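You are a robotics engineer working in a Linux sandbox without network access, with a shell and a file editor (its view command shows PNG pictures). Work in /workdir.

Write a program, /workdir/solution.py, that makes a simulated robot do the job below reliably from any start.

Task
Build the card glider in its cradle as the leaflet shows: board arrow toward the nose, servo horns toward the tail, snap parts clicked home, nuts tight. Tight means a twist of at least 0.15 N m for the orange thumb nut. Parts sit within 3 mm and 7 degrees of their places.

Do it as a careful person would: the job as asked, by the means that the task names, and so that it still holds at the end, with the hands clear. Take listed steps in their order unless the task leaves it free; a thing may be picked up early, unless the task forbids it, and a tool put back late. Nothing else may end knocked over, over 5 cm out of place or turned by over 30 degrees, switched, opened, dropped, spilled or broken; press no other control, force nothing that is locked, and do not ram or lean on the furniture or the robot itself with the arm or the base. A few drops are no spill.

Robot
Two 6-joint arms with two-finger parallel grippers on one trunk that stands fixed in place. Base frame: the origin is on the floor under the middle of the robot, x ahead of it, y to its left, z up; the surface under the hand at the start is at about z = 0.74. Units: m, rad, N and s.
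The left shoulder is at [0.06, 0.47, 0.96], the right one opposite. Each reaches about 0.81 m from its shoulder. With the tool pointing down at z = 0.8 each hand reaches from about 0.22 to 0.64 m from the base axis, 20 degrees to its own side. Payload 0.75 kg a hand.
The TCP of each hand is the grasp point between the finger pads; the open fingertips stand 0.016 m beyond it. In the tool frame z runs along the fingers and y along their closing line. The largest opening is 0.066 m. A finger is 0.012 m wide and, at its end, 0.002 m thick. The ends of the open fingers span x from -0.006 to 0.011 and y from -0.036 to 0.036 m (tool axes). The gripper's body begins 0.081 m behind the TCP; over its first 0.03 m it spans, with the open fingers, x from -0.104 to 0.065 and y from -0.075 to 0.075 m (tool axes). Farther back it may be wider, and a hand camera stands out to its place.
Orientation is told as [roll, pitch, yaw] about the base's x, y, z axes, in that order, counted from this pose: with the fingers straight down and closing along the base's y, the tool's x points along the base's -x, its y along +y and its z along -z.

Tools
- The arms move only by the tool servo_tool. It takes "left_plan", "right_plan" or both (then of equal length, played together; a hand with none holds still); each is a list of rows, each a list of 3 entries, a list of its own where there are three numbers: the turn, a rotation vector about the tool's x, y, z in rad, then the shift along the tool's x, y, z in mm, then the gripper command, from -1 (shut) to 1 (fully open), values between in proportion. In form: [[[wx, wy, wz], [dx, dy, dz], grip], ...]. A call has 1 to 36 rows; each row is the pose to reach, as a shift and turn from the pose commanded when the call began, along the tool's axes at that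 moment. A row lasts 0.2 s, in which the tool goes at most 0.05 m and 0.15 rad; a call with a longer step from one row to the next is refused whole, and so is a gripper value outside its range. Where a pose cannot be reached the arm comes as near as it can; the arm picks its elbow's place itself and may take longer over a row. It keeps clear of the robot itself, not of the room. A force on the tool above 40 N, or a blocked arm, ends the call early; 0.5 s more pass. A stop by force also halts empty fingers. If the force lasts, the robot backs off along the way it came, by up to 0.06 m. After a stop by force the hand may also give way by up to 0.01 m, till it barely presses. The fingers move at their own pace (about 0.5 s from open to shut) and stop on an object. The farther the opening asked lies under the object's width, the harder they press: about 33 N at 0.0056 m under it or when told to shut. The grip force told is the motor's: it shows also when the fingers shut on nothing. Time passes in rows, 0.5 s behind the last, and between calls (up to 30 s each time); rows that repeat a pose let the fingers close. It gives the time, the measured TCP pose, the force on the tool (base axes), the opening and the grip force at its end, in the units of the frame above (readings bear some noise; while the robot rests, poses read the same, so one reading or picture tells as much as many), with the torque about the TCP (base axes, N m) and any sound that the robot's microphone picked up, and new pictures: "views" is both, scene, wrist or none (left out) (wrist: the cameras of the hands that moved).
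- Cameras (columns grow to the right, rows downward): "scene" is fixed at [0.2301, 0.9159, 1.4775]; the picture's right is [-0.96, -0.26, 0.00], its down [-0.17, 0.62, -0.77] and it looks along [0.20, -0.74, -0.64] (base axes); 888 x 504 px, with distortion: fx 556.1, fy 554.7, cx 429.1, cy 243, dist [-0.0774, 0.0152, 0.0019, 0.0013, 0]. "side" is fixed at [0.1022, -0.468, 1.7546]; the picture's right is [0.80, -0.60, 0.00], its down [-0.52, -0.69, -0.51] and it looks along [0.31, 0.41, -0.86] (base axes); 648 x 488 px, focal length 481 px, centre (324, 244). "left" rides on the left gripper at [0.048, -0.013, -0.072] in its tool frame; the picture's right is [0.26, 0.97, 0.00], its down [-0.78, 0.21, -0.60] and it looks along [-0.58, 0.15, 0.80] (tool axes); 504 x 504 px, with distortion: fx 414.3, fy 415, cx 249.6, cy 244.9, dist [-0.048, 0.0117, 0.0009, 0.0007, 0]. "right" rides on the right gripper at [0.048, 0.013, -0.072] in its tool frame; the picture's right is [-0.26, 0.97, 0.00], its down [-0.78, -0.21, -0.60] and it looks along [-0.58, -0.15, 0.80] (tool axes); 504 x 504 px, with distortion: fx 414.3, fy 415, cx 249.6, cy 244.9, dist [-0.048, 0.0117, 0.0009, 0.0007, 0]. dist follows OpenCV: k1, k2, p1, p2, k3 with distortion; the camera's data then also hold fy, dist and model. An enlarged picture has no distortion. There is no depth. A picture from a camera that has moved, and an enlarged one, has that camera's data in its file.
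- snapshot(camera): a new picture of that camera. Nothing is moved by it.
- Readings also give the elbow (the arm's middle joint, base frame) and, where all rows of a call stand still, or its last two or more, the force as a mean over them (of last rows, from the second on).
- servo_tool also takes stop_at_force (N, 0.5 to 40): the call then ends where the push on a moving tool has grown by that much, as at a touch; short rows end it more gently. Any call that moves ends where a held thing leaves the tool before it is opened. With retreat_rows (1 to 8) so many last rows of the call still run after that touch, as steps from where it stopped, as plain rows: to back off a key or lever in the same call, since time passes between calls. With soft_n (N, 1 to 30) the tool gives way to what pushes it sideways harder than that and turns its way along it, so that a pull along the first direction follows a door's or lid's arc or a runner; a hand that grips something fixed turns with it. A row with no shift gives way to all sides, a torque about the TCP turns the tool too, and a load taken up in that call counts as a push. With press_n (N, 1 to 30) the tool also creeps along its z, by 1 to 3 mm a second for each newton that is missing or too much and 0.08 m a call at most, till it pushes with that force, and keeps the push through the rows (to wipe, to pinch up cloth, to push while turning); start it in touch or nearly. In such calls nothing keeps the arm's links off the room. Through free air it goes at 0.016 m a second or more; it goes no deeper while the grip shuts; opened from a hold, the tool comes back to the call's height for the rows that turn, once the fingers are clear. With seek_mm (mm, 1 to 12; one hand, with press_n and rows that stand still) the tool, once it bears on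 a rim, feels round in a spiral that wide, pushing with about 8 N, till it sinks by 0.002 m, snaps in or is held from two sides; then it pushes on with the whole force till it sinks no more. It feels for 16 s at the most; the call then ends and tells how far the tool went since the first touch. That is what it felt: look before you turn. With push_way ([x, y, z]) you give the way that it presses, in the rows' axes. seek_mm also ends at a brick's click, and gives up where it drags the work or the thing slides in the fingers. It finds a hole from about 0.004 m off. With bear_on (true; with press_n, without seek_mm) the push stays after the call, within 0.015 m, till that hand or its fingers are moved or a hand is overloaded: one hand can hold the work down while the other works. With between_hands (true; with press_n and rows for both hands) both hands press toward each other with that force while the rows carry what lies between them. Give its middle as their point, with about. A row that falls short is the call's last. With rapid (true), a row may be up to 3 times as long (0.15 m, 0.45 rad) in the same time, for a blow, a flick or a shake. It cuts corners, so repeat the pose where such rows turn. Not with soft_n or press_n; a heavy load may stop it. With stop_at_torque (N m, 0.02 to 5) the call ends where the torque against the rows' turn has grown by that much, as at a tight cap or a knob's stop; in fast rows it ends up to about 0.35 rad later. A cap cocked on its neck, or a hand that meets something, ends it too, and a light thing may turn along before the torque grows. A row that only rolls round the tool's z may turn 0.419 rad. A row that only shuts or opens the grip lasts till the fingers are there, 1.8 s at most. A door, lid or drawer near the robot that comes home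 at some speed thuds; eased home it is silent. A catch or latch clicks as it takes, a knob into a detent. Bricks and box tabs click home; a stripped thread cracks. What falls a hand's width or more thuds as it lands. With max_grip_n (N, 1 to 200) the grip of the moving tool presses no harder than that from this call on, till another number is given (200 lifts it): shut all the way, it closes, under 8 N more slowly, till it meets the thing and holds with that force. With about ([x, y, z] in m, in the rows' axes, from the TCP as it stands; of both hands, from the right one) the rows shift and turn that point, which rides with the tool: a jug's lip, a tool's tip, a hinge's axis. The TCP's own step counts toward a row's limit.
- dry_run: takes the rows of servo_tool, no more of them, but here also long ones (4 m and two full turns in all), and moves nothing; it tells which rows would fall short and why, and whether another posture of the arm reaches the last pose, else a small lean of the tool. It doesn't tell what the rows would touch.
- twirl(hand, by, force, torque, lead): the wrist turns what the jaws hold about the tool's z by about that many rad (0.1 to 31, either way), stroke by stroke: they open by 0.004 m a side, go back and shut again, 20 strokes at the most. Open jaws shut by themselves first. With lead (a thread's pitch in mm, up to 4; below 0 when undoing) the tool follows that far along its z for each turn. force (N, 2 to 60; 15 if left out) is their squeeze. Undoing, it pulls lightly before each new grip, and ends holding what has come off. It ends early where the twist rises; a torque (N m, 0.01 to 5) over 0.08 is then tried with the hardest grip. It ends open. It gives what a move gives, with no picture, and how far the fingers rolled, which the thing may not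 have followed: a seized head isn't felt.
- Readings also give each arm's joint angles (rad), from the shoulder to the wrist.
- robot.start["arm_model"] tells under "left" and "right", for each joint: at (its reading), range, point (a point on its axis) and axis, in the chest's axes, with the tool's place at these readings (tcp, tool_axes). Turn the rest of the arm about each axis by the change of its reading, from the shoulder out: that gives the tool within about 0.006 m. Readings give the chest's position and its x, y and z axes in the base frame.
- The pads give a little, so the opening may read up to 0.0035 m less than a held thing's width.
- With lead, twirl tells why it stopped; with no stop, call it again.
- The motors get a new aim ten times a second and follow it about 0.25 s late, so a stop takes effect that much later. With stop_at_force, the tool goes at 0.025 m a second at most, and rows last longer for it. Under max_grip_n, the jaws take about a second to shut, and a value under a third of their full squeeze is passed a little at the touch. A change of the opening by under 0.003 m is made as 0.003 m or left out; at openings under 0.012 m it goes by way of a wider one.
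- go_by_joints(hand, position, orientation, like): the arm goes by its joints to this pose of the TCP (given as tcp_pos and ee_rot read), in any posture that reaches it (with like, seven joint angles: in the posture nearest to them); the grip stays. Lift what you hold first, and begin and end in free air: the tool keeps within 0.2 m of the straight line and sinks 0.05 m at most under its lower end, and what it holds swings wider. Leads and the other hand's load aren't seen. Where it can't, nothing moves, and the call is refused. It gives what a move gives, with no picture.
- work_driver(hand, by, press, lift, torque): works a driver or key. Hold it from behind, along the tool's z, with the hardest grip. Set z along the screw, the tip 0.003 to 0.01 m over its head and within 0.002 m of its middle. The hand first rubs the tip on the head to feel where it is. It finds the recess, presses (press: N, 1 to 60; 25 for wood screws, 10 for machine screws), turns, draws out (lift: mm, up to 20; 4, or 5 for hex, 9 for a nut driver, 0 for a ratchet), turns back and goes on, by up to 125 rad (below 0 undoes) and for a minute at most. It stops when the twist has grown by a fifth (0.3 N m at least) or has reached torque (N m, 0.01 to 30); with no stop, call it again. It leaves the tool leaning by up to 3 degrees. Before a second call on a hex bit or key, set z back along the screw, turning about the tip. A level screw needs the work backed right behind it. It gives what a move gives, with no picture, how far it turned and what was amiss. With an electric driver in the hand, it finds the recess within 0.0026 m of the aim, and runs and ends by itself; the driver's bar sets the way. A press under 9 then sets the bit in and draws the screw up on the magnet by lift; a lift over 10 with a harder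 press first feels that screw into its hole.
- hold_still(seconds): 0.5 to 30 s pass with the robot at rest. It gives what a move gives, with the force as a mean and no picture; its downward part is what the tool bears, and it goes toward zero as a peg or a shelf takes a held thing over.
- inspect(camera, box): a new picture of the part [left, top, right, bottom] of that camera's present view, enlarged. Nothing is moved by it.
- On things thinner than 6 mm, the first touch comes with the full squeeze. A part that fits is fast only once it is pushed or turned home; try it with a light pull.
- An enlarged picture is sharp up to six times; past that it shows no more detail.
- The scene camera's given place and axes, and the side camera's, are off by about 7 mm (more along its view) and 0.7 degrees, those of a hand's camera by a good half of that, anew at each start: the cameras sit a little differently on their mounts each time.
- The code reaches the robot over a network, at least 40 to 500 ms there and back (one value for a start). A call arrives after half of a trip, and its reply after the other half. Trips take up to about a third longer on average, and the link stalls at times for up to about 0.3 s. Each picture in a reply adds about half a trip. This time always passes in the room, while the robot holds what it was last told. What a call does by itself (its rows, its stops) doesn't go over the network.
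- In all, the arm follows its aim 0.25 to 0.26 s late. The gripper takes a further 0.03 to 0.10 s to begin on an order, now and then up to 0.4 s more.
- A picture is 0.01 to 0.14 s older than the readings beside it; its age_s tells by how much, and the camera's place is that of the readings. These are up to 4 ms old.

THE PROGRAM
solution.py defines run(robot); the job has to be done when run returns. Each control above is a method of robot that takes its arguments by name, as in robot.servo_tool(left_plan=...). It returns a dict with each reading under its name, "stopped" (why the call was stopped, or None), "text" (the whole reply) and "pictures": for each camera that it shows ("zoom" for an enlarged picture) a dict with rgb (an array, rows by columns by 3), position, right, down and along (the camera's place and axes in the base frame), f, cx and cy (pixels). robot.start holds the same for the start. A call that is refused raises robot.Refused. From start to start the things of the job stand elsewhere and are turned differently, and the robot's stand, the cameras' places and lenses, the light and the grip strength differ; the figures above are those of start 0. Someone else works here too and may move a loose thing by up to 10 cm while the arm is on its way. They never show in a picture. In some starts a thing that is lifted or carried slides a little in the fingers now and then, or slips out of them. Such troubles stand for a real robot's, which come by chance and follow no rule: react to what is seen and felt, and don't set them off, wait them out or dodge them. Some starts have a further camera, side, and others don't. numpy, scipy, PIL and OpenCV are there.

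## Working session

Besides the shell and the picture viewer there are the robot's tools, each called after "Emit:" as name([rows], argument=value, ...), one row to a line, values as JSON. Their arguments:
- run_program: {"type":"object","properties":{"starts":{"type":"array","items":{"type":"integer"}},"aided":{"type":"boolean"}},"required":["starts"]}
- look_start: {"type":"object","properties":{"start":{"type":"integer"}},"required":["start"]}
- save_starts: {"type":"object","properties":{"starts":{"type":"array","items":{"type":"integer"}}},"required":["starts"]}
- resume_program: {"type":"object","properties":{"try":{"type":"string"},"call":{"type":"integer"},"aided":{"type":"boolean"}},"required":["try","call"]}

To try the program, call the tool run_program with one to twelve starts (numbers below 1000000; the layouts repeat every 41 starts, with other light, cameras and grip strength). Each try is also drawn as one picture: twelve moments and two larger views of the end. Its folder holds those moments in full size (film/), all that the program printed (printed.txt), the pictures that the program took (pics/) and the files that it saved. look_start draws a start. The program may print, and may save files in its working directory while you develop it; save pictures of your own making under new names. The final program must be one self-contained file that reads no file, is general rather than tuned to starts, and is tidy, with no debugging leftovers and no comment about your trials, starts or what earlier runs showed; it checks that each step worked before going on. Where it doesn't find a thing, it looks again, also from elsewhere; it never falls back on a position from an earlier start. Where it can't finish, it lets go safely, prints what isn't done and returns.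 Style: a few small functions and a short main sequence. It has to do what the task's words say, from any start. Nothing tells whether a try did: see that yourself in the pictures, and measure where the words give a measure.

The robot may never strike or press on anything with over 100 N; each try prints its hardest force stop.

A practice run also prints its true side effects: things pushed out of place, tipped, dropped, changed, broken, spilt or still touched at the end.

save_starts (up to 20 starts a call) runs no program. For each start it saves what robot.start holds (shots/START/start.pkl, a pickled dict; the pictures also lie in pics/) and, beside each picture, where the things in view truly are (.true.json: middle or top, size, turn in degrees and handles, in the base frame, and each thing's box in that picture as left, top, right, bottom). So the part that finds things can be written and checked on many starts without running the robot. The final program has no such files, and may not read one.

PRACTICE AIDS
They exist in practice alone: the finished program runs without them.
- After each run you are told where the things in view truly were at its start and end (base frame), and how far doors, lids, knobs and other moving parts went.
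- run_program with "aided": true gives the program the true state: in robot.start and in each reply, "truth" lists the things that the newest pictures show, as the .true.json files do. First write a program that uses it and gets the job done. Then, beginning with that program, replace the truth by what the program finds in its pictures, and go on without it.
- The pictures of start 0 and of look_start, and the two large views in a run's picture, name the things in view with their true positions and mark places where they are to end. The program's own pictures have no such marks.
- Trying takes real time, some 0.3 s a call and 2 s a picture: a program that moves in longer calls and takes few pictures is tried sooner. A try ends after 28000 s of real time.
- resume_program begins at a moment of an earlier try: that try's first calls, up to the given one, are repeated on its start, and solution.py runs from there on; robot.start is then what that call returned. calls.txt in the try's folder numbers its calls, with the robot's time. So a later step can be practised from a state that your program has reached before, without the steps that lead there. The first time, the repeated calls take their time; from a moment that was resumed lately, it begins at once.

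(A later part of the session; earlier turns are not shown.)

```bash
cd /workdir && ls src dev tmp | head -120 && wc -l src/* && cat dev/build.py dev/py
```

```text
dev:
__pycache__
ba0.py
base.py
build.py
c1.py
c2.py
c3.py
c4.py
c5.py
cam.py
drv.py
env.py
fg.py
fg2.py
fg3.py
g1.py
g2.py
g3.py
geo.py
h1.py
hooks.py
lib.py
lib2.py
m
m_a.py
m_b.py
m_c.py
m_j.py
m_j2.py
m_j3.py
m_k.py
m_n.py
m_n2.py
m_survey.py
mont.py
orth.py
py
st1.py
sub.py

src:
01_math.py
02_shape.py
03_kit.py
04_see.py
05_arm.py
06_bench.py
07_move.py
08_plan.py
09_work.py
10_nut.py
11_main.py

tmp:
_dev.py
a.png
b.png
c.png
c1.txt
cal.pkl
cal2.pkl
cr.py
cr2.py
cradles.pkl
d.png
e.png
fus.pkl
fus2.pkl
lags.npy
leaflets.pkl
m.png
m0.png
m1.png
o1.txt
o2.txt
ov
plan_all.txt
prof
src_before_rework
src_run023
stats.py
t1.py
t10.py
t11.py
t12.py
t13.py
t14.py
t15.py
t16.py
t17.py
t18.py
t19.py
t2.py
t20.py
t21.py
t22.py
t23.py
t24.py
t3.py
t4.py
t5.py
t6.py
t7.py
t8.py
t9.py
top.py
wh.pkl
   71 src/01_math.py
  184 src/02_shape.py
  113 src/03_kit.py
  192 src/04_see.py
  240 src/05_arm.py
  224 src/06_bench.py
  119 src/07_move.py
  228 src/08_plan.py
  282 src/09_work.py
   97 src/10_nut.py
  133 src/11_main.py
 1883 total
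"""usage: build.py [devmain]  -> solution.py (final when no argument)"""
import sys,glob,re
def source(dev):
    s=''.join(open(f).read() for f in sorted(glob.glob('/workdir/src/*.py')))
    if not dev: s=''.join(l for l in s.splitlines(True) if not l.rstrip().endswith('#D'))
    return s
if __name__=='__main__':
    dev=len(sys.argv)>1
    s=source(dev)
    if dev:
        s="import os\nfor _k in ('OMP_NUM_THREADS','OPENBLAS_NUM_THREADS'): os.environ[_k]='1'\n"+s+open('/workdir/dev/hooks.py').read()
        if sys.argv[1]!='-': s+=open(sys.argv[1]).read()
    open('/workdir/solution.py','w').write(s.rstrip()+'\n'); compile(s,'solution.py','exec'); print(len(s.splitlines()),'lines')
#!/bin/bash
ulimit -v 2500000
PYTHONPATH=$PYTHONPATH:/workdir/dev exec python "$@"
```

```bash
cd /workdir && cat src/01_math.py src/02_shape.py src/03_kit.py
```

```text
"""Builds the card glider: finds the kit with the hand cameras, then fits its parts in the leaflet's order."""
import itertools
from functools import cached_property, lru_cache

import cv2
import numpy as np
from numpy.linalg import inv, norm
from scipy.optimize import least_squares
from scipy.spatial import ConvexHull
from scipy.spatial.transform import Rotation

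# ---------------------------------------------------------------- poses (mm, rad)

DEG = np.pi / 180
TABLE_Z, FAR = 740.0, 1e5


class Trouble(Exception):
    """A step did not work out."""


def turn(vector):
    return cv2.Rodrigues(np.array(vector, float))[0]


def pose(place=(0, 0, 0), axes=np.eye(3)):
    matrix = np.eye(4)
    matrix[:3, :3], matrix[:3, 3] = axes, place
    return matrix


def shift(x=0.0, y=0.0, z=0.0):
    return pose((x, y, z))


def spin(x=0.0, y=0.0, z=0.0):
    return pose(axes=turn((x, y, z)))


def nudge(six):
    """The pose for a shift (first three numbers) and a rotation vector (last three)."""
    return pose(six[:3], turn(six[3:]))


def gap(start, end):
    """The six numbers with which start @ nudge(...) gives end."""
    step = inv(start) @ end
    return np.r_[step[:3, 3], Rotation.from_matrix(step[:3, :3]).as_rotvec()]


def carry(matrix, points):
    return np.asarray(points, float) @ matrix[:3, :3].T + matrix[:3, 3]


def apart(start, end, point):
    """How a point that rides along shifts from one pose to another, and the turn, in the room's axes."""
    return np.r_[carry(end, point) - carry(start, point), Rotation.from_matrix(end[:3, :3] @ start[:3, :3].T).as_rotvec()]


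def unit(vectors):
    return vectors / np.maximum(norm(vectors, axis=-1, keepdims=True), 1e-9)


def doubt(mm, degrees, frame=np.eye(4)):
    """Covariance of a nudge whose spread is given along and about the axes of `frame`."""
    root = np.kron(np.eye(2), frame[:3, :3])
    root[:3, 3:] = np.cross(frame[:3, 3], frame[:3, :3].T).T
    root = root * np.r_[np.ones(3) * mm, np.ones(3) * np.array(degrees) * DEG]
    return root @ root.T


# ---------------------------------------------------------------- shapes made of coloured convex solids

# Each colour as seen against the table: log brightness, log red/green, log blue/green, then their spreads.
TINTS = {
    'table': (-0.1, 0.0, 0.0, 0.4, 0.05, 0.035),
    'white': (0.45, 0.28, 0.16, 0.35, 0.06, 0.045),
    'paper': (0.4, 0.3, 0.11, 0.45, 0.06, 0.06),
    'wood': (0.2, 0.44, -0.15, 0.35, 0.06, 0.07),
    'card': (0.15, 0.46, -0.09, 0.25, 0.07, 0.05),
    'orange': (-0.05, 0.86, -0.46, 0.4, 0.16, 0.25),
    'red': (-0.3, 1.25, 0.1, 0.55, 0.3, 0.12),
    'blue': (-0.45, -0.25, 0.7, 0.4, 0.27, 0.17),
    'black': (-1.15, 0.27, 0.1, 0.4, 0.11, 0.11),
    'pcb': (0.15, 0.01, -0.06, 0.25, 0.07, 0.05),
    'grey': (-0.4, 0.16, 0.06, 0.38, 0.06, 0.05),
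    'glass': (-0.05, 0.18, 0.13, 0.3, 0.06, 0.04),
    'hole': (-0.5, 0.3, 0.0, 0.7, 0.45, 0.35),
    'silver': (0.0, 0.26, 0.14, 0.6, 0.06, 0.05)}
COLOUR = {name: number for number, name in enumerate(TINTS)}
TINT, TINT_SPREAD = np.hsplit(np.array(list(TINTS.values())), 2)
LOG_RGB = TINT @ np.array([[3, 3, 3], [2, -1, -1], [-1, -1, 2]]) / 3


def box(x, y, z):
    return np.array(list(itertools.product(x, y, z)), float)


def both(half, middle=0.0):
    return middle - half, middle + half


def slab(outline, z):
    return np.array([(x, y, level) for x, y in outline for level in z], float)


def round_solid(x, y, *rings, sides=12):
    """A solid of revolution about an upright axis, from (radius, height) rings."""
    angles = np.arange(sides) * 2 * np.pi / sides
    return np.array([(x + r * np.cos(a), y + r * np.sin(a), z) for r, z in rings for a in angles])


def spot(x, y, radius, z):
    return round_solid(x, y, (radius, z - 0.01), (radius, z + 0.01))


def peg(x, y, radius, foot, top):
    return round_solid(x, y, (radius, foot), (radius, top - radius), (radius / 2, top))


def bevelled(x, y, z, foot, top):
    """A box with its lower and upper edges cut back."""
    ends = [box((x[0] + cut, x[1] - cut), (y[0] + cut, y[1] - cut), (level,)) for cut, level in zip((foot, top), z)]
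    return np.vstack([box(x, y, (z[0] + foot, z[1] - top)), *ends])


def walls(x, y, inner_x, inner_y, z):
    return [box((x[0], inner_x[0]), y, z), box((inner_x[1], x[1]), y, z),
            box(inner_x, (y[0], inner_y[0]), z), box(inner_x, (inner_y[1], y[1]), z)]


def mirrored(*solids):
    return [solid * (1, side, 1) for solid in solids for side in (1, -1)]


class Shape:
    """Coloured convex solids, with the planes that bound them and the edges between these."""

    def __init__(self, **solids_by_colour):
        self.by_colour = solids_by_colour
        self.solids = [solid for group in solids_by_colour.values() for solid in group]
        colours = [COLOUR[name] for name, group in solids_by_colour.items() for _ in group]
        self.corners = np.vstack(self.solids)
        planes, edges, first, offset = [], [], [], 0
        for solid in self.solids:
            hull = ConvexHull(solid)
            face = np.argmax(hull.equations[:, :3] @ hull.equations[:, :3].T > 0.99999, axis=1)
            kept, face = np.unique(face, return_inverse=True)
            first.append(len(planes))
            for i, j in zip(*np.nonzero(face[hull.neighbors] > face[:, None])):
                ends = np.delete(hull.simplices[i], j) + offset
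                edges.append([*ends, face[i] + first[-1], face[hull.neighbors[i, j]] + first[-1]])
            planes += list(hull.equations[kept])
            offset += len(solid)
        self.planes, self.edges = np.array(planes), np.array(edges)
        self.first, self.last = np.array(first), np.array(first[1:] + [len(planes)])
        self.colours = np.repeat(colours, self.last - self.first)
        self.centres = np.array([solid.mean(0) for solid in self.solids])
        self.radii = np.array([norm(solid - solid.mean(0), axis=1).max() for solid in self.solids])
        self.middle = (self.corners.min(0) + self.corners.max(0)) / 2
        self.half = self.corners.max(0) - self.middle
        self.radius = norm(self.corners - self.middle, axis=1).max()

    def hit(self, eye, rays):
        """For unit rays from eye: the distance to the shape (inf for a miss) and the plane met."""
        distance, plane = np.full(len(rays), np.inf), np.zeros(len(rays), int)
        height, toward = self.planes[:, :3] @ eye + self.planes[:, 3], self.centres - eye
        aimed = (toward @ rays.T) ** 2 > ((toward ** 2).sum(1) - self.radii ** 2)[:, None]
        for solid in np.flatnonzero(aimed.any(1)):
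            start, end, near = self.first[solid], self.last[solid], np.flatnonzero(aimed[solid])
            slope = self.planes[start:end, :3] @ rays[near].T + 1e-12
            reach = -height[start:end, None] / slope
            entry = np.where(slope < 0, reach, -np.inf)
            inside, leave = entry.max(0), np.where(slope > 0, reach, np.inf).min(0)
            met = (inside < leave) & (inside > 0) & (inside < distance[near])
            distance[near[met]], plane[near[met]] = inside[met], start + entry[:, met].argmax(0)
        return distance, plane

    def clearance(self, points):
        """About how far each point lies outside the shape."""
        result = (abs(points - self.middle) - self.half).max(1)
        near = np.flatnonzero(result < 40)
        if len(near):
            heights = self.planes[:, :3] @ points[near].T + self.planes[:, 3:]
            nearest = np.min([heights[start:end].max(0) for start, end in zip(self.first, self.last)], axis=0)
            result[near] = np.maximum(result[near], nearest)
        return result

    def skin(self, spacing):
        """Points about evenly spread over the surfaces of the solids."""
        points = []
        for triangle in np.vstack([solid[ConvexHull(solid).simplices] for solid in self.solids]):
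            n = int(np.ptp(triangle, axis=0).max() / spacing) + 1
            points.append(np.array([(i, j, n - i - j) for i in range(n + 1) for j in range(n + 1 - i)]) @ triangle / n)
        points = np.vstack([self.corners, *points])
        return points[np.unique(np.floor(points / spacing), axis=0, return_index=True)[1]]

    @cached_property
    def points(self):
        return np.vstack([self.corners, self.skin(8)])

    @cached_property
    def outline(self):
        return self.skin(20)

    @cached_property
    def balance(self):
        """The centre of mass, if all is equally dense."""
        faces = [solid[ConvexHull(solid).simplices] - solid.mean(0) for solid in self.solids]
        middles = np.vstack([centre + face.sum(1) / 4 for centre, face in zip(self.centres, faces)])
        return np.average(middles, axis=0, weights=abs(np.linalg.det(np.vstack(faces))))

    def poise(self, where):
        """How high the centre of mass is above the lowest corner."""
        return carry(where, self.balance)[2] - carry(where, self.corners)[:, 2].min()

    def edge_samples(self, eye, spacing):
        """Edge numbers and fractions along them, for the creases and outlines that face the eye."""
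        facing = self.planes[:, :3] @ eye + self.planes[:, 3] > 0
        a, b = self.edges[:, 2], self.edges[:, 3]
        sharp = (self.planes[a, :3] * self.planes[b, :3]).sum(1) < 0.75
        length = norm(self.corners[self.edges[:, 0]] - self.corners[self.edges[:, 1]], axis=1)
        shown = (facing[a] != facing[b]) | (sharp & facing[a])
        counts = np.where(shown & (length > 0.5), np.ceil(length / spacing), 0).astype(int)
        edge = np.repeat(np.arange(len(counts)), counts)
        return edge, (np.arange(len(edge)) - np.repeat(np.cumsum(counts) - counts, counts) + 0.5) / counts[edge]


def joined(things):
    """One shape made of (shape, pose) pairs."""
    solids = {name: [carry(where, solid) for shape, where in things for solid in shape.by_colour.get(name, ())] for name in TINTS}
    return Shape(**solids)


def trace(things, eye, rays):
    """Distance, colour number and surface normal of what each ray meets among (shape, pose) pairs."""
    distance, colour = np.full(len(rays), FAR), np.zeros(len(rays), int)
    normal = np.tile((0.0, 0.0, 1.0), (len(rays), 1))
    for shape, where in things:
        reach, plane = shape.hit(carry(inv(where), eye), rays @ where[:3, :3])
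        met = reach < distance
        distance[met], colour[met] = reach[met], shape.colours[plane[met]]
        normal[met] = shape.planes[plane[met], :3] @ where[:3, :3].T
    return distance, colour, normal


def clearance(things, points):
    """About how far each point lies from the nearest of these things, up to 100 mm."""
    result, middle, radius = np.full(len(points), 100.0), (points.min(0) + points.max(0)) / 2, norm(np.ptp(points, axis=0))
    for shape, where in things:
        if norm(carry(where, shape.middle) - middle) < shape.radius + radius / 2 + 60:
            result = np.minimum(result, shape.clearance((points - where[:3, 3]) @ where[:3, :3]))
    return result


# ---------------------------------------------------------------- the kit (x to the nose, z up, origin underneath)


def card_panel(root, tip):
    """A swept card and its black leading edge, from (trailing x, leading x, y) at root and tip."""
    (back_a, front_a, a), (back_b, front_b, b) = root, tip
    border = [(front_a - 9, a), (front_b - 9, b)]
    return slab([(back_a, a), (back_b, b), *border], (0, 3)), slab([(front_a, a), (front_b, b), *border], (0, 3))


def wing(side):
    card, edge = (solid * (1, side, 1) for solid in card_panel((-51, 43, 14), (-41, 1, 124)))
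    return Shape(white=[box(both(30), both(14), (0, 10))], hole=[spot(x, 0, 3.7, 10) for x in (15, -18)],
                 card=[card], black=[edge])


def nose_section(x, half, foot, top, cut):
    return np.vstack([box((x,), both(half), (foot + 2, top - cut)), box((x,), both(half - cut), (top,)),
                      box((x,), both(half - 2), (foot,))])


def hatch_rim(ends):
    """One side of the clear lid, cut back so that the lip shows through it."""
    return np.vstack([slab(ends, (5, 7)), slab(ends - 3.4 * np.sign(ends), (5,))])


TAIL_CARD, TAIL_EDGE = card_panel((-32, 24, 11), (-32, -6, 75))
SHAPES = {
    'board': Shape(
        pcb=[box(both(20), both(29), (0, 1.6))], hole=[spot(0, y, 3.2, 1.6) for y in (23, -23)],
        black=[box(x, both(24), (1.6, 10.5)) for x in ((15, 20), (-20, -15))] + [box((-12, -1), (5, 16), (1.6, 3))],
        white=[box((-11, 1), (-8, -2), (1.6, 1.62)), slab([(1, -13), (1, 3), (13, -5)], (1.6, 1.62))]),
    'receiver': Shape(red=[bevelled(both(10), both(17), (0, 20), 1.5, 0.8)]),
    'battery': Shape(blue=[bevelled(both(15), both(30), (0, 22), 1.5, 1.5)]),
    'boom': Shape(white=[
        *[box(x, both(14), (0, 22)) for x in ((-84.5, -24.9), (3.9, 19.1), (47.9, 62.2), (76.8, 84.5))],
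        *mirrored(box((-24.9, 47.9), (6.9, 14), (0, 22)), box((62.2, 76.8), (7.3, 14), (0, 22))),
        box((-24.9, 47.9), both(14), (0, 3)), *[peg(x, 0, 3, 22, 44) for x in (-72.5, -46.5)]]),
    'servo': Shape(
        grey=[bevelled(both(14), both(6.5), (0, 27), 1, 0), box(both(19), both(6.5), (19, 21)),
              round_solid(-7.5, 0, (6.2, 27), (6.2, 31))],
        white=[round_solid(-7.5, 0, (3.6, 31), (3.6, 35)), box((-21, -7.5), both(2.5), (33, 34.5))],
        silver=[box(both(10), both(6.51), (5.5, 15.5))]),
    'tailplane': Shape(white=[box(both(22), both(11), (0, 10))], hole=[spot(x, 0, 3.5, 10) for x in (13, -13)],
                       card=mirrored(TAIL_CARD), black=mirrored(TAIL_EDGE)),
    'fin': Shape(orange=[box(both(22), both(9), (0, 14))], hole=[spot(x, 0, 3.8, 0) for x in (13, -13)],
                 card=[np.vstack([box((-22, 22), both(1.5), (14,)), box((-26, -6), both(1.5), (72,))])]),
    'left wing': wing(1),
    'right wing': wing(-1),
    'nut': Shape(orange=[round_solid(0, 0, (12, 6), (12, 18), sides=20), round_solid(0, 0, (7, 0), (7, 6))],
                 hole=[spot(0, 0, 3.3, 18)]),
    'hatch': Shape(
        glass=[*mirrored(hatch_rim([(85, 42), (-85, 42)])), *[hatch_rim([(x, 42), (x, -42)]) for x in (85, -85)],
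               box(both(78.6), both(35.6), (0, 0.05))],
        grey=[*mirrored(box(both(70), (35.6, 38.6), (0, 5))),
              *[box(both(1.5, x), both(30), (0, 5)) for x in (80.1, -80.1)]],
        black=[bevelled(both(22), both(6), (7, 23), 0, 0.8)]),
    'nose': Shape(orange=[np.vstack([nose_section(-29.5, 28, 0, 24, 4), nose_section(-4.5, 28, 0, 24, 4),
                                     nose_section(15.5, 19, 0.2, 19, 4), nose_section(29.5, 7, 2, 12, 3.5)])])}
HULL = Shape(
    white=[*walls(both(85), both(42), both(82), both(39), (22, 53)), box(both(85), both(42), (22, 24.5)),
           *walls(both(18.4, 48), both(33.4), both(15.6, 48), both(30.6), (24.5, 31)),
           *walls(both(13.4, -54), both(20.4), both(10.6, -54), both(17.6), (24.5, 31)),
           *[box(both(14.5, x), both(14), (22, 29)) for x in (99.5, -99.5)],
           *[box(both(7, x), both(7), (29, 43.3)) for x in (101, -101)],
           *mirrored(box((-20, 12), (19.1, 26.9), (24.5, 33)), peg(-4, 23, 2.35, 33, 40.3),
                     box((-12, 48), (42, 72), (32.6, 43)), peg(0, 58, 3, 43, 57.3),
                     *walls((-64, -26), (42, 68), both(14.35, -45), both(6.85, 57), (29.5, 51.2)),
                     box((-64, -26), (42, 68), (29.5, 32)))],
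    silver=mirrored(round_solid(33, 58, (3, 43), (3, 63.8), (2, 65.3))))
STAND = Shape(
    black=[solid * (end, 1, 1) for end in (1, -1)
           for solid in mirrored(box((85.3, 93), (31, 42), (8, 26.5)), box((68, 84), (42, 51), (8, 26.5)))],
    wood=[box((-262, 118), both(54), (0, 8)), box((-5, 35), both(150), (0, 8)), box((-83, 105), both(27), (8, 22)),
          box((-246, -207), both(12), (8, 29)), *mirrored(box((-5, 35), (132.3, 148), (8, 42.8)))])
CRADLE = Shape(**HULL.by_colour, **STAND.by_colour)
LEAFLET = Shape(paper=[np.vstack([box((0, 3), both(210), (4,)), box((152, 155), both(210), (268,))]),
                       box((0, 190), both(210), (0, 4))])
PLATFORM = Shape(black=[box((-200, 176), both(590), (780, 838)),
                        *mirrored(round_solid(60, 470, (85, 838), (85, 1000)))])
HAND_BODY = Shape(black=[box((-25, 32), both(76), (-112, -81)), box((-106, -20), both(32), (-160, -98)),
                         box((38, 68), both(26), (-92, -60)), box(both(45), both(45), (-245, -112))])
FINGER_SECTIONS = [(-1.4, 8.6, 0, 1.8, 16), (-14.7, 16.3, 3.7, 18.4, -22.1), (-22.3, 22.5, 5.8, 24.6, -44),
                   (-25, 27, 6, 24, -52), (-19, 19, 7, 24, -81)]
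TIP = shift(3.6, 0, 16)
WIDEST = 66.0
# The leaflet's order: what goes where in the cradle.
STEPS = [
    ('board', (-4, 0, 33)), ('receiver', (-54, 0, 24.5)), ('battery', (48, 0, 24.5)), ('boom', (-170.5, 0, 29)),
    ('servo', (-45, 57, 32.2)), ('servo', (-45, -57, 32.2)), ('servo', (-137, 0, 32)), ('servo', (-181, 0, 32)),
    ('tailplane', (-230, 0, 51)), ('fin', (-230, 0, 61)), ('left wing', (18, 58, 43)), ('right wing', (18, -58, 43)),
    ('nut', (33, 58, 53)), ('nut', (33, -58, 53)), ('hatch', (0, 0, 48)), ('nose', (115, 0, 29))]


def shadow(steps):
    """The room between the parts of these steps and the table."""
    seated = [SHAPES[kind].corners + place for kind, place in steps]
    return Shape(glass=[np.vstack([corners, corners * (1, 1, 0)]) for corners in seated])


def finger(opening, sections=FINGER_SECTIONS):
    rings = [box((x0, x1), (opening / 2 + inner, opening / 2 + outer), (z,)) for x0, x1, inner, outer, z in sections]
    return list(map(np.vstack, zip(rings, rings[1:])))


@lru_cache(None)
def hand_points(opening):
    """Points on the hand, and the room that each should keep."""
    end, rest = Shape(black=finger(opening)[:1]), Shape(black=finger(opening)[1:])
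    points = np.vstack([*mirrored(end.corners, end.skin(3.5), rest.skin(9)), HAND_BODY.corners, HAND_BODY.skin(20)])
    return points, 0.8 + 0.07 * (TIP[2, 3] - points[:, 2])
```

```bash
cd /workdir && cat src/04_see.py src/05_arm.py
```

```text
# ---------------------------------------------------------------- fitting shapes to pictures


def pixel_grid(low, high, step):
    return np.stack(np.meshgrid(*(np.arange(a, b + 1, step) for a, b in zip(low, high))), -1)


class Picture:
    """A hand camera's picture; `where` is the camera's pose and `hand` are the fingers before it."""

    def __init__(self, data, arm):
        self.smooth = cv2.GaussianBlur(np.asarray(data['rgb'], np.float32), (0, 0), 0.7)
        self.size = np.array(self.smooth.shape[1::-1])
        self.focal = np.array([data['f'], data.get('fy', data['f'])])
        self.centre = np.array([data['cx'], data['cy']])
        self.dist = np.array(data.get('dist', np.zeros(5)), float)
        self.arm, self.joints, self.fingers = arm, arm.joints, Shape(black=mirrored(*finger(arm.opening)))
        self.locate()

    def locate(self):
        self.tool, self.where = self.arm.tool_at(self.joints), self.arm.camera_at(self.joints)
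        self.eye, self.hand = self.where[:3, 3], [(self.fingers, self.tool)]

    def bend(self, flat):
        k1, k2, p1, p2, _ = self.dist
        square = np.minimum(flat ** 2 @ (1, 1), 2.5)[..., None]
        return flat * (1 + k1 * square + k2 * square ** 2 + 2 * (flat @ (p2, p1))[..., None]) + square * (p2, p1)

    def pixels(self, points):
        local = carry(inv(self.where), points)
        return self.bend(local[..., :2] / np.maximum(local[..., 2:], 1)) * self.focal + self.centre

    def rays(self, pixels):
        flat = seen = (np.asarray(pixels, float) - self.centre) / self.focal
        for _ in range(3):
            flat = flat + seen - self.bend(flat)
        return unit(np.insert(flat, 2, 1, axis=-1)) @ self.where[:3, :3].T

    def on_level(self, pixels, z):
        rays = self.rays(pixels)
        return self.eye + rays * (z - self.eye[2]) / np.minimum(rays[..., 2:], -0.01)

    def shows(self, pixels):
        return ((pixels > 3) & (pixels < self.size - 4)).all(-1)

    def expected(self, things):
        """For each pixel, the distance and the colour number of the nearest of these things."""
        grid = pixel_grid((2, 2), self.size - 1, 4)
        return [cv2.resize(np.float32(values).reshape(grid.shape[:2]), tuple(self.size), interpolation=cv2.INTER_NEAREST)
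                for values in trace(things, self.eye, self.rays(grid.reshape(-1, 2)))[:2]]

    def depths(self, things):
        """How far the view is free of these things in and close to each pixel."""
        return np.pad(cv2.erode(self.expected(things)[0], np.ones((9, 9)))[1:-1, 1:-1], 1)

    @cached_property
    def likeness(self):
        """For each colour, how surely each pixel has it rather than the table's or a better fitting one."""
        red, green, blue = np.moveaxis(np.log(self.smooth + 6), 2, 0)
        light, warm, cool = (red + green + blue) / 3, red - green, blue - green
        tint = np.dstack([light, warm, cool])
        table = (warm + cool < -0.25) & (warm < -0.08) & (cool < 0.03) & (light > 3.7)
        if table.mean() > 0.2 or self.arm.table_tint is None:
            self.arm.table_tint = np.median(tint[table], axis=0)
        tint -= self.arm.table_tint
        density = np.array([np.exp(-0.5 * (tint - middle) ** 2 @ spread ** -2) / spread.prod()
                            for middle, spread in zip(np.float32(TINT), np.float32(TINT_SPREAD))])
        rival = np.array([density[1:].max(0) / 4] + [density[0] + density.max(0) / 8] * (len(TINT) - 1))
        return density / (density + rival + 0.5)


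def match(picture, shape, where, reach, depths):
    """Slides the shape over the picture by up to `reach` mm: how well its colours agree at best, and where."""
    middle = carry(where, shape.middle)
    distance = norm(middle - picture.eye)
    scale = picture.focal[0] / distance
    step = max(1, int(scale * shape.radius / 18))
    most = min(int(reach * scale / step), 20) * step
    outline = np.clip(picture.pixels(carry(where, shape.corners)), -150, picture.size + 150).astype(int)
    low, high = outline.min(0) - 3 * step, outline.max(0) + 3 * step
    grid, field = pixel_grid(low, high, step), pixel_grid(low - most, high + most, step).astype(np.float32)
    colour = trace([(shape, where)], picture.eye, picture.rays(grid.reshape(-1, 2)))[1].reshape(grid.shape[:2])
    near = (cv2.dilate(np.uint8(colour > 0), np.ones((5, 5))) > 0) & (colour != COLOUR['hole'])
    if not near.any():
        return 0.0, where
    free, agreement, weights, shown = cv2.remap(depths, field, None, cv2.INTER_NEAREST), 0, 0, 0
    for tint in np.unique(colour[near]):
        members, seen = np.float32(near & (colour == tint)), np.float32(free > distance if tint else free >= FAR)
        agreed = cv2.remap(picture.likeness[tint], field, None, cv2.INTER_NEAREST) * seen
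        agreed, counted = (cv2.matchTemplate(values, members, cv2.TM_CCORR) for values in (agreed, seen))
        weight = np.sqrt(members.sum())
        agreement += weight * np.log((np.maximum(agreed, 0) + 0.3) / (counted + 1))
        weights, shown = weights + weight, shown + counted
    score = np.exp(agreement / weights) * np.minimum(shown / near.sum() / 0.6, 1)
    lag = np.array(np.unravel_index(score.argmax(), score.shape))[::-1] * step - most
    return float(score.max()), pose(picture.on_level(picture.pixels(middle) + lag, middle[2]) - middle) @ where


def matches(picture, shape, guesses, reach, depths):
    """The match for each guessed pose, best first."""
    return sorted((match(picture, shape, where, reach, depths) for where in guesses), key=lambda found: -found[0])


class Edges:
    """The visible edge points of a shape in a picture, and the edges that the picture has across each of them."""

    def __init__(self, picture, shape, where, others, span):
        self.picture, self.span, eye = picture, span, picture.eye
        scale = norm(carry(where, shape.middle) - eye) / picture.focal[0]
        edge, fraction = shape.edge_samples(carry(inv(where), eye), min(5 * scale, shape.radius / 12))
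        start, end = shape.corners[shape.edges[edge, 0]], shape.corners[shape.edges[edge, 1]]
        local = start + fraction[:, None] * (end - start)
        inside = picture.shows(picture.pixels(carry(where, local)))
        local, along = local[inside], (end - start)[inside] @ where[:3, :3].T
        points = carry(where, local)
        across = unit(np.cross(points - eye, along))
        (far_a, colour_a, normal_a), (far_b, colour_b, normal_b) = (
            trace([(shape, where), *others], eye, unit(points + side * across - eye)) for side in (0.04, -0.04))
        differ = (colour_a != colour_b) | (abs(far_a - far_b) > 2) | ((normal_a * normal_b).sum(1) < 0.9)
        keep = differ & (np.minimum(far_a, far_b) > norm(points - eye, axis=1) - 0.6)
        self.local, self.at = local[keep], picture.pixels(points[keep])
        self.across = unit(picture.pixels(points[keep] + 0.1 * across[keep]) - self.at)
        self.contrast = LOG_RGB[colour_a[keep]] - LOG_RGB[colour_b[keep]]
        self.slopes = np.stack([self.offsets(where @ nudge(step)) for step in np.eye(6) * 1e-4], 1) * 1e4

    def offsets(self, where):
        return ((self.picture.pixels(carry(where, self.local)) - self.at) * self.across).sum(1)

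    def response(self):
        line = self.at[:, None] + np.arange(-self.span - 1, self.span + 2)[None, :, None] * self.across[:, None]
        along = self.across[:, None, ::-1] * (1, -1)
        profile = sum(cv2.remap(self.picture.smooth, (line + side * along).astype(np.float32), None,
                                cv2.INTER_LINEAR, borderMode=cv2.BORDER_REPLICATE) for side in (-1.5, 0, 1.5)) / 3
        change = profile[:, 2:] - profile[:, :-2]
        level = np.sqrt(profile[:, self.span + 1].mean(-1, keepdims=True) + 30)
        expected = (change * unit(self.contrast)[:, None]).sum(-1)
        distinct = norm(self.contrast, axis=1, keepdims=True) > 1.0
        return np.where(distinct, np.maximum(expected, 0), norm(change, axis=-1)) / level

    def peaks(self):
        """Offsets and weights (0 to 1) of the strongest edges across each point."""
        response = self.response()
        left, middle, right = response[:, :-2], response[:, 1:-1], response[:, 2:]
        weight = np.where((middle > left) & (middle >= right), middle ** 2 / (middle ** 2 + 1.0), 0)
        fine = 0.5 * (left - right) / np.minimum(left - 2 * middle + right, -1e-6)
        offset = np.arange(1 - self.span, self.span, dtype=np.float32) + np.clip(fine, -0.5, 0.5)
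        best = np.argsort(-weight, axis=1)[:, :6]
        return (np.take_along_axis(np.float32(values), best, 1) for values in (offset, weight))


def best_nudge(edges, middle, spread):
    """The nudge that lays most edge points on found edges, with its score and information matrix."""
    (offset, weight), slopes, span, stiffness = edges.peaks(), edges.slopes, edges.span, inv(spread)
    guesses = np.zeros((1, 6))
    if span > 6:
        drawn = np.random.default_rng(0).normal(size=(1500, 6)) @ np.linalg.cholesky(spread).T + middle
        lags = np.arange(-span, span + 1)
        table = (weight[..., None] * np.exp(-0.5 * ((offset[..., None] - lags) / (span / 7)) ** 2)).max(1)
        index = np.clip(np.rint(drawn @ slopes.T).astype(int) + span, 0, 2 * span)
        guesses = np.vstack([guesses, drawn[np.argsort(-table[np.arange(len(table)), index].sum(1))[:24]]])
    for width in np.geomspace(max(span / 6, 1.0), 0.7, 7):
        pull = weight * np.exp(np.float32(-0.5 / width ** 2) * (offset - np.float32(guesses @ slopes.T)[..., None]) ** 2)
        aim, pull = offset[np.arange(len(offset)), pull.argmax(2)], pull.max(2)
        weighted = slopes.T * pull[:, None] / (1.5 * width) ** 2
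        information = weighted @ slopes
        guesses = np.linalg.solve(information + stiffness,
                                  weighted @ aim[..., None] + (stiffness @ middle)[:, None])[..., 0]
    away = guesses - middle
    best = np.argmax(pull.sum(1) - ((away @ stiffness) * away).sum(1))
    return guesses[best], pull[best].mean(), information[best]


class Fit:
    """The pose of a shape, near a guess, that agrees best with the edges in a picture."""

    def __init__(self, picture, shape, guess, spread, others, spans=(14, 7, 4)):
        self.where = guess
        for span in spans:
            edges = Edges(picture, shape, self.where, others, span)
            self.count = len(edges.at)
            if self.count < 15:
                self.score = 0.0
                return
            step, self.score, information = best_nudge(edges, gap(self.where, guess), spread)
            self.where = self.where @ nudge(step)
        self.spread = inv(information + inv(doubt(50, 30)))


def best_fit(fits):
    return max(fits, key=lambda fit: fit.score)


# ---------------------------------------------------------------- the arms

UPPER_ARM, FOREARM, HAND, ELBOW_OFFSET = 305.9, 300.0, 199.7, 0.1974
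DOWN = spin(y=np.pi)
JOINT_LOW = np.array([-2.6, -1.6, 0.65, -1.7, 0.35, -2.95])
JOINT_HIGH = np.array([2.6, 1.205, 2.85, 1.7, 2.1, 2.95])
# How far (rad) friction keeps each joint behind its aim, and how far the weight of each link bends it.
FRICTION = np.array([2.5, 14, 6, 3, 3, 3]) / 1000
SAG = np.array([[0, 20, 0, 0, 0, 0], [0, 5, 9.5, 0, 0, 0], [0, 0, 3, 0, 3, 0]]) / 1000
STIFFNESS = np.array([75, 265, 227, 30, 100, 10]) * 1000.0
# Spread of an arm's errors: joint offsets, sag under gravity, and the seat of its camera.
ARM_ERRORS = np.r_[np.array([1.5, 1, 1, 3.5, 1.5, 3.5, 0.4, 0.4, 0.5, 0.5]) * DEG, 2.5, 2.5, 5, np.full(3, 0.4 * DEG)]


def forward(shoulder, joints):
    heading, lift, elbow, twist, pitch, roll = joints
    return (pose(shoulder) @ spin(z=heading) @ spin(y=lift + ELBOW_OFFSET) @ shift(z=UPPER_ARM)
            @ spin(y=elbow - ELBOW_OFFSET) @ spin(z=twist) @ shift(z=FOREARM) @ spin(y=pitch)
            @ spin(z=roll) @ shift(z=HAND))


def inverse(shoulder, tools):
    """Joint angles (elbow up, wrist bent down) for tool poses; a far pose leaves the elbow straight."""
    x, y, z = (tools[..., :3, 3] - HAND * tools[..., :3, 2] - shoulder).T
    heading = np.arctan2(y, x)
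    bend = np.arccos(np.minimum((x * x + y * y + z * z - UPPER_ARM ** 2 - FOREARM ** 2) / (2 * UPPER_ARM * FOREARM), 1))
    lean = np.arctan2(np.hypot(x, y), z) - np.arctan2(FOREARM * np.sin(bend), UPPER_ARM + FOREARM * np.cos(bend))
    a, b, c = (tools[..., row, :3].T for row in range(3))
    a, b = np.cos(heading) * a + np.sin(heading) * b, np.cos(heading) * b - np.sin(heading) * a
    a, c = np.cos(lean + bend) * a - np.sin(lean + bend) * c, np.sin(lean + bend) * a + np.cos(lean + bend) * c
    return np.array([heading, lean - ELBOW_OFFSET, bend + ELBOW_OFFSET, np.arctan2(b[2], a[2]),
                     np.arctan2(np.hypot(a[2], b[2]), c[2]), np.arctan2(c[1], -c[0])]).T


def leverage(joints):
    """How far upper arm, forearm and hand stand out sideways, as shares of their lengths."""
    _, lift, elbow, _, pitch, _ = joints.T
    return np.sin([lift + ELBOW_OFFSET, lift + elbow, lift + elbow + pitch])


def idle_aim(joints):
    """The aims at which the motors just bear the arm's weight at these angles."""
    return joints - leverage(joints) @ SAG


class Calibration:
    """A Kalman filter over the cradle's place (x, y, heading) and the errors of both arms."""

    def __init__(self):
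        self.state = np.r_[450.0, 0.0, -np.pi / 2, np.zeros(2 * len(ARM_ERRORS))]
        self.spread = np.diag(np.r_[80, 80, 5 * DEG, ARM_ERRORS, ARM_ERRORS] ** 2)

    def cradle(self):
        return shift(*self.state[:2], TABLE_Z) @ spin(z=self.state[2])

    def slopes(self, predict):
        """How the pose that predict() gives moves with each number of the state."""
        state, here, columns = self.state, predict(), []
        for self.state in state + np.eye(len(state)) * 1e-4:
            columns.append(gap(here, predict()) * 1e4)
        self.state = state
        return np.array(columns).T

    def doubt(self, predict):
        slopes = self.slopes(predict)
        return slopes @ self.spread @ slopes.T

    def learn(self, predict, measured, spread):
        """Takes in a measurement of the pose that predict() gives, unless it is far from believable."""
        before = self.state
        for _ in range(3):
            slopes = self.slopes(predict)
            surprise = gap(predict(), measured) + slopes @ (self.state - before)
            weight = inv(slopes @ self.spread @ slopes.T + spread)
            gain = self.spread @ slopes.T @ weight
            self.state = before + gain @ surprise
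        if surprise @ weight @ surprise > 60:
            self.state = before
            return False
        self.spread = self.spread - gain @ slopes @ self.spread
        self.spread = (self.spread + self.spread.T) / 2
        return True


class Arm:
    """One arm. `joints` are as read, `aim` as commanded; poses of the tool are true ones."""

    def __init__(self, robot, side, calibration):
        self.robot, self.side, self.calibration = robot, side, calibration
        self.sign = 1 if side == 'left' else -1
        self.shoulder = np.array([60.0, 470.0 * self.sign, 960.0])
        self.errors = np.arange(len(ARM_ERRORS)) + 3 + len(ARM_ERRORS) * (side == 'right')
        self.read(robot.start)
        camera = robot.start['pictures'][side]
        axes = Rotation.from_matrix(np.array([camera['right'], camera['down'], camera['along']]).T).as_matrix()
        self.seat = inv(forward(self.shoulder, self.joints)) @ pose(1000 * np.array(camera['position']), axes)
        self.held, self.held_width, self.grasp, self.in_hand = None, 0.0, None, None
        self.grip, self.table_tint, self.tried = WIDEST, None, []
        self.parked, self.snapped, self.halted = False, False, False
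        self.resync()

    def read(self, reply):
        axes = Rotation.from_euler('xyz', reply[self.side + '_ee_rot']).as_matrix()
        self.joints = inverse(self.shoulder, pose(1000 * np.array(reply[self.side + '_tcp_pos']), axes) @ DOWN)
        self.opening, self.lift = 1000 * reply[self.side + '_gripper_width'], reply[self.side + '_force'][2]
        self.torque, self.posture = np.array(reply[self.side + '_ft_torque']), reply[self.side + '_joint angles']
        return reply

    def offsets(self, joints):
        errors, (upper, fore, hand) = self.calibration.state[self.errors], leverage(joints)
        sag = np.array([errors[6] * upper + errors[7] * fore, errors[8] * fore, errors[9] * hand])
        return errors[:6] + sag.T @ np.eye(6)[[1, 2, 4]]

    def tool_at(self, joints):
        return forward(self.shoulder, joints + self.offsets(joints))

    def mount(self):
        return self.seat @ nudge(self.calibration.state[self.errors][10:])

    def camera_at(self, joints):
        return self.tool_at(joints) @ self.mount()

    @property
    def tool(self):
        return self.tool_at(self.joints)

    def joints_for(self, tool):
        joints = inverse(self.shoulder, tool)
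        return joints - self.offsets(joints - self.offsets(joints))

    def strain(self, tools):
        """How awkward poses are for the arm: 0 if easy, infinite if out of its range."""
        joints = self.joints_for(tools)
        slack = np.minimum(joints - JOINT_LOW, JOINT_HIGH - joints)
        strain = 3 * (np.maximum(1 - slack / (0.3, 0.2, 0.45, 0.6, 0.3, 0.3), 0) ** 2).sum(-1)
        return np.where(slack.min(-1) < 0, np.inf, strain)

    def play(self, aims, views='none', **options):
        """One call of the servo through these joint aims."""
        start = forward(self.shoulder, self.aim)
        steps = [gap(start, forward(self.shoulder, aim)) for aim in aims]
        rows = [[step[3:].tolist(), step[:3].tolist(), float(2 * self.grip / WIDEST - 1)] for step in steps]
        reply = self.read(self.robot.servo_tool(**{self.side + '_plan': rows}, views=views, **options))
        self.aim, self.halted = aims[-1], bool(reply['stopped']) or 'as far as the arm can' in reply['text']
        self.snapped |= any(line.startswith('heard') and 'snap' in line for line in reply['text'].splitlines())
        if self.halted:
            self.resync()
        if self.held and self.opening < self.held_width - 4:
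            kind, self.held, self.held_width = self.held.kind, self.held if self.opening > 2 else None, self.opening
            raise Trouble(f'the {kind} slipped in the fingers')
        return reply

    def follow(self, path, pace=1.0):
        """Goes through the joint angles of `path`, aiming ahead of each joint that moves."""
        aims, last = [self.aim], self.joints
        for joints in path:
            moving, lead = abs(joints - last) > 0.0005, np.sign(joints - last) * FRICTION
            start = np.where(moving, idle_aim(last) + lead, aims[-1])
            if norm(joints - last) < 0.15 and norm(start - aims[-1]) > 0.002:
                aims += self.between(aims[-1], start, 1.0)
            aims += self.between(aims[-1], np.where(moving, idle_aim(joints) + lead, start), pace)
            last = joints
        for first in range(1, len(aims), 18):
            self.play(aims[first:first + 18] + aims[-1:] * (first + 18 >= len(aims)))
            if self.halted:
                raise Trouble(f'the {self.side} arm was stopped on its way')

    def between(self, start, end, pace):
        """Joint aims from start to end in steps that one row may take."""
        count = 1
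        while True:
            aims = np.linspace(start, end, count + 1)
            poses = [forward(self.shoulder, aim) for aim in aims]
            worst = max(max(norm(step[:3]) / 46, norm(step[3:]) / 0.14) for step in map(gap, poses, poses[1:])) / pace
            if worst <= 1:
                return list(aims[1:])
            count = max(count + 1, int(count * worst))

    def line(self, goal):
        """Joint angles along the straight way to a tool pose."""
        start = self.tool
        step = gap(start, goal)
        count = int(max(norm(step[:3]) / 25, norm(step[3:]) / 0.1)) + 1
        return [self.joints_for(start @ nudge(step * (i + 1) / count)) for i in range(count)]

    def slopes(self, point):
        """How a point of the tool shifts and how the tool turns with each joint, in the room's axes."""
        here = self.tool
        return np.array([apart(here, self.tool_at(self.joints + step), point) for step in np.eye(6) * 1e-5]).T * 1e5

    def step_for(self, wanted, point):
        """A small joint step: down by the shoulder, sideways by waist and wrist, which stick least."""
        slopes, step = self.slopes(point), np.zeros(6)
        step[1] = wanted[2] / slopes[2, 1]
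        weights, free = np.array([1, 1, 0, 30, 30, 50]), [0, 3, 4, 5]
        rows = slopes[:, free] * weights[:, None]
        step[free] = np.linalg.solve(rows.T @ rows + np.diag(np.array([100, 5, 5, 5]) ** 2),
                                     rows.T @ ((wanted - slopes @ step) * weights))
        return step

    def move(self, aim, pace=0.15, rests=3):
        return self.play(self.between(self.aim, aim, pace) + [aim] * rests)

    def trim(self, goal, point, sink=0.0):
        """Halves the sideways miss of a point of the tool, and lowers it by `sink`."""
        wanted = apart(self.tool, goal, point) / 2
        wanted[2] = -sink
        return self.move(self.aim + self.step_for(wanted, point))

    def press(self, point, force):
        """Bears down with a point of the tool, with about this many newtons, and in no other way."""
        return self.move(idle_aim(self.joints) - self.slopes(point)[2] * (force + 4) / STIFFNESS)

    def wiggle(self, size):
        """Circles with the wrist, ever wider up to `size` rad and back, and rocks about the tool's axis."""
        phase = np.arange(1, 33)[:, None] * np.pi / 4
        width = 0.004 + size * np.minimum(phase / (6 * np.pi), 1)
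        wrist = np.hstack([np.cos(phase), np.sin(phase), np.sin(0.6 * phase)]) * width
        return self.play([*(self.aim + np.pad(wrist, ((0, 0), (3, 0)))), self.aim, self.aim])

    def relax(self):
        """Takes all push off the joints."""
        return self.move(idle_aim(self.joints), 0.4, 1)

    def resync(self):
        """Commands the arm to stay where it is, so that its aim is known again."""
        self.aim = idle_aim(self.joints)
        wanted = forward(self.shoulder, self.aim) @ inv(DOWN)
        self.read(self.robot.go_by_joints(
            hand=self.side, position=(wanted[:3, 3] / 1000).tolist(), like=list(self.posture),
            orientation=Rotation.from_matrix(wanted[:3, :3]).as_euler('xyz').tolist()))

    def set_grip(self, opening, **options):
        self.grip = min(opening, WIDEST)
        return self.play([self.aim] * 2, **options)

    def look(self):
        return Picture(self.play([self.aim], views='wrist')['pictures'][self.side], self)
```

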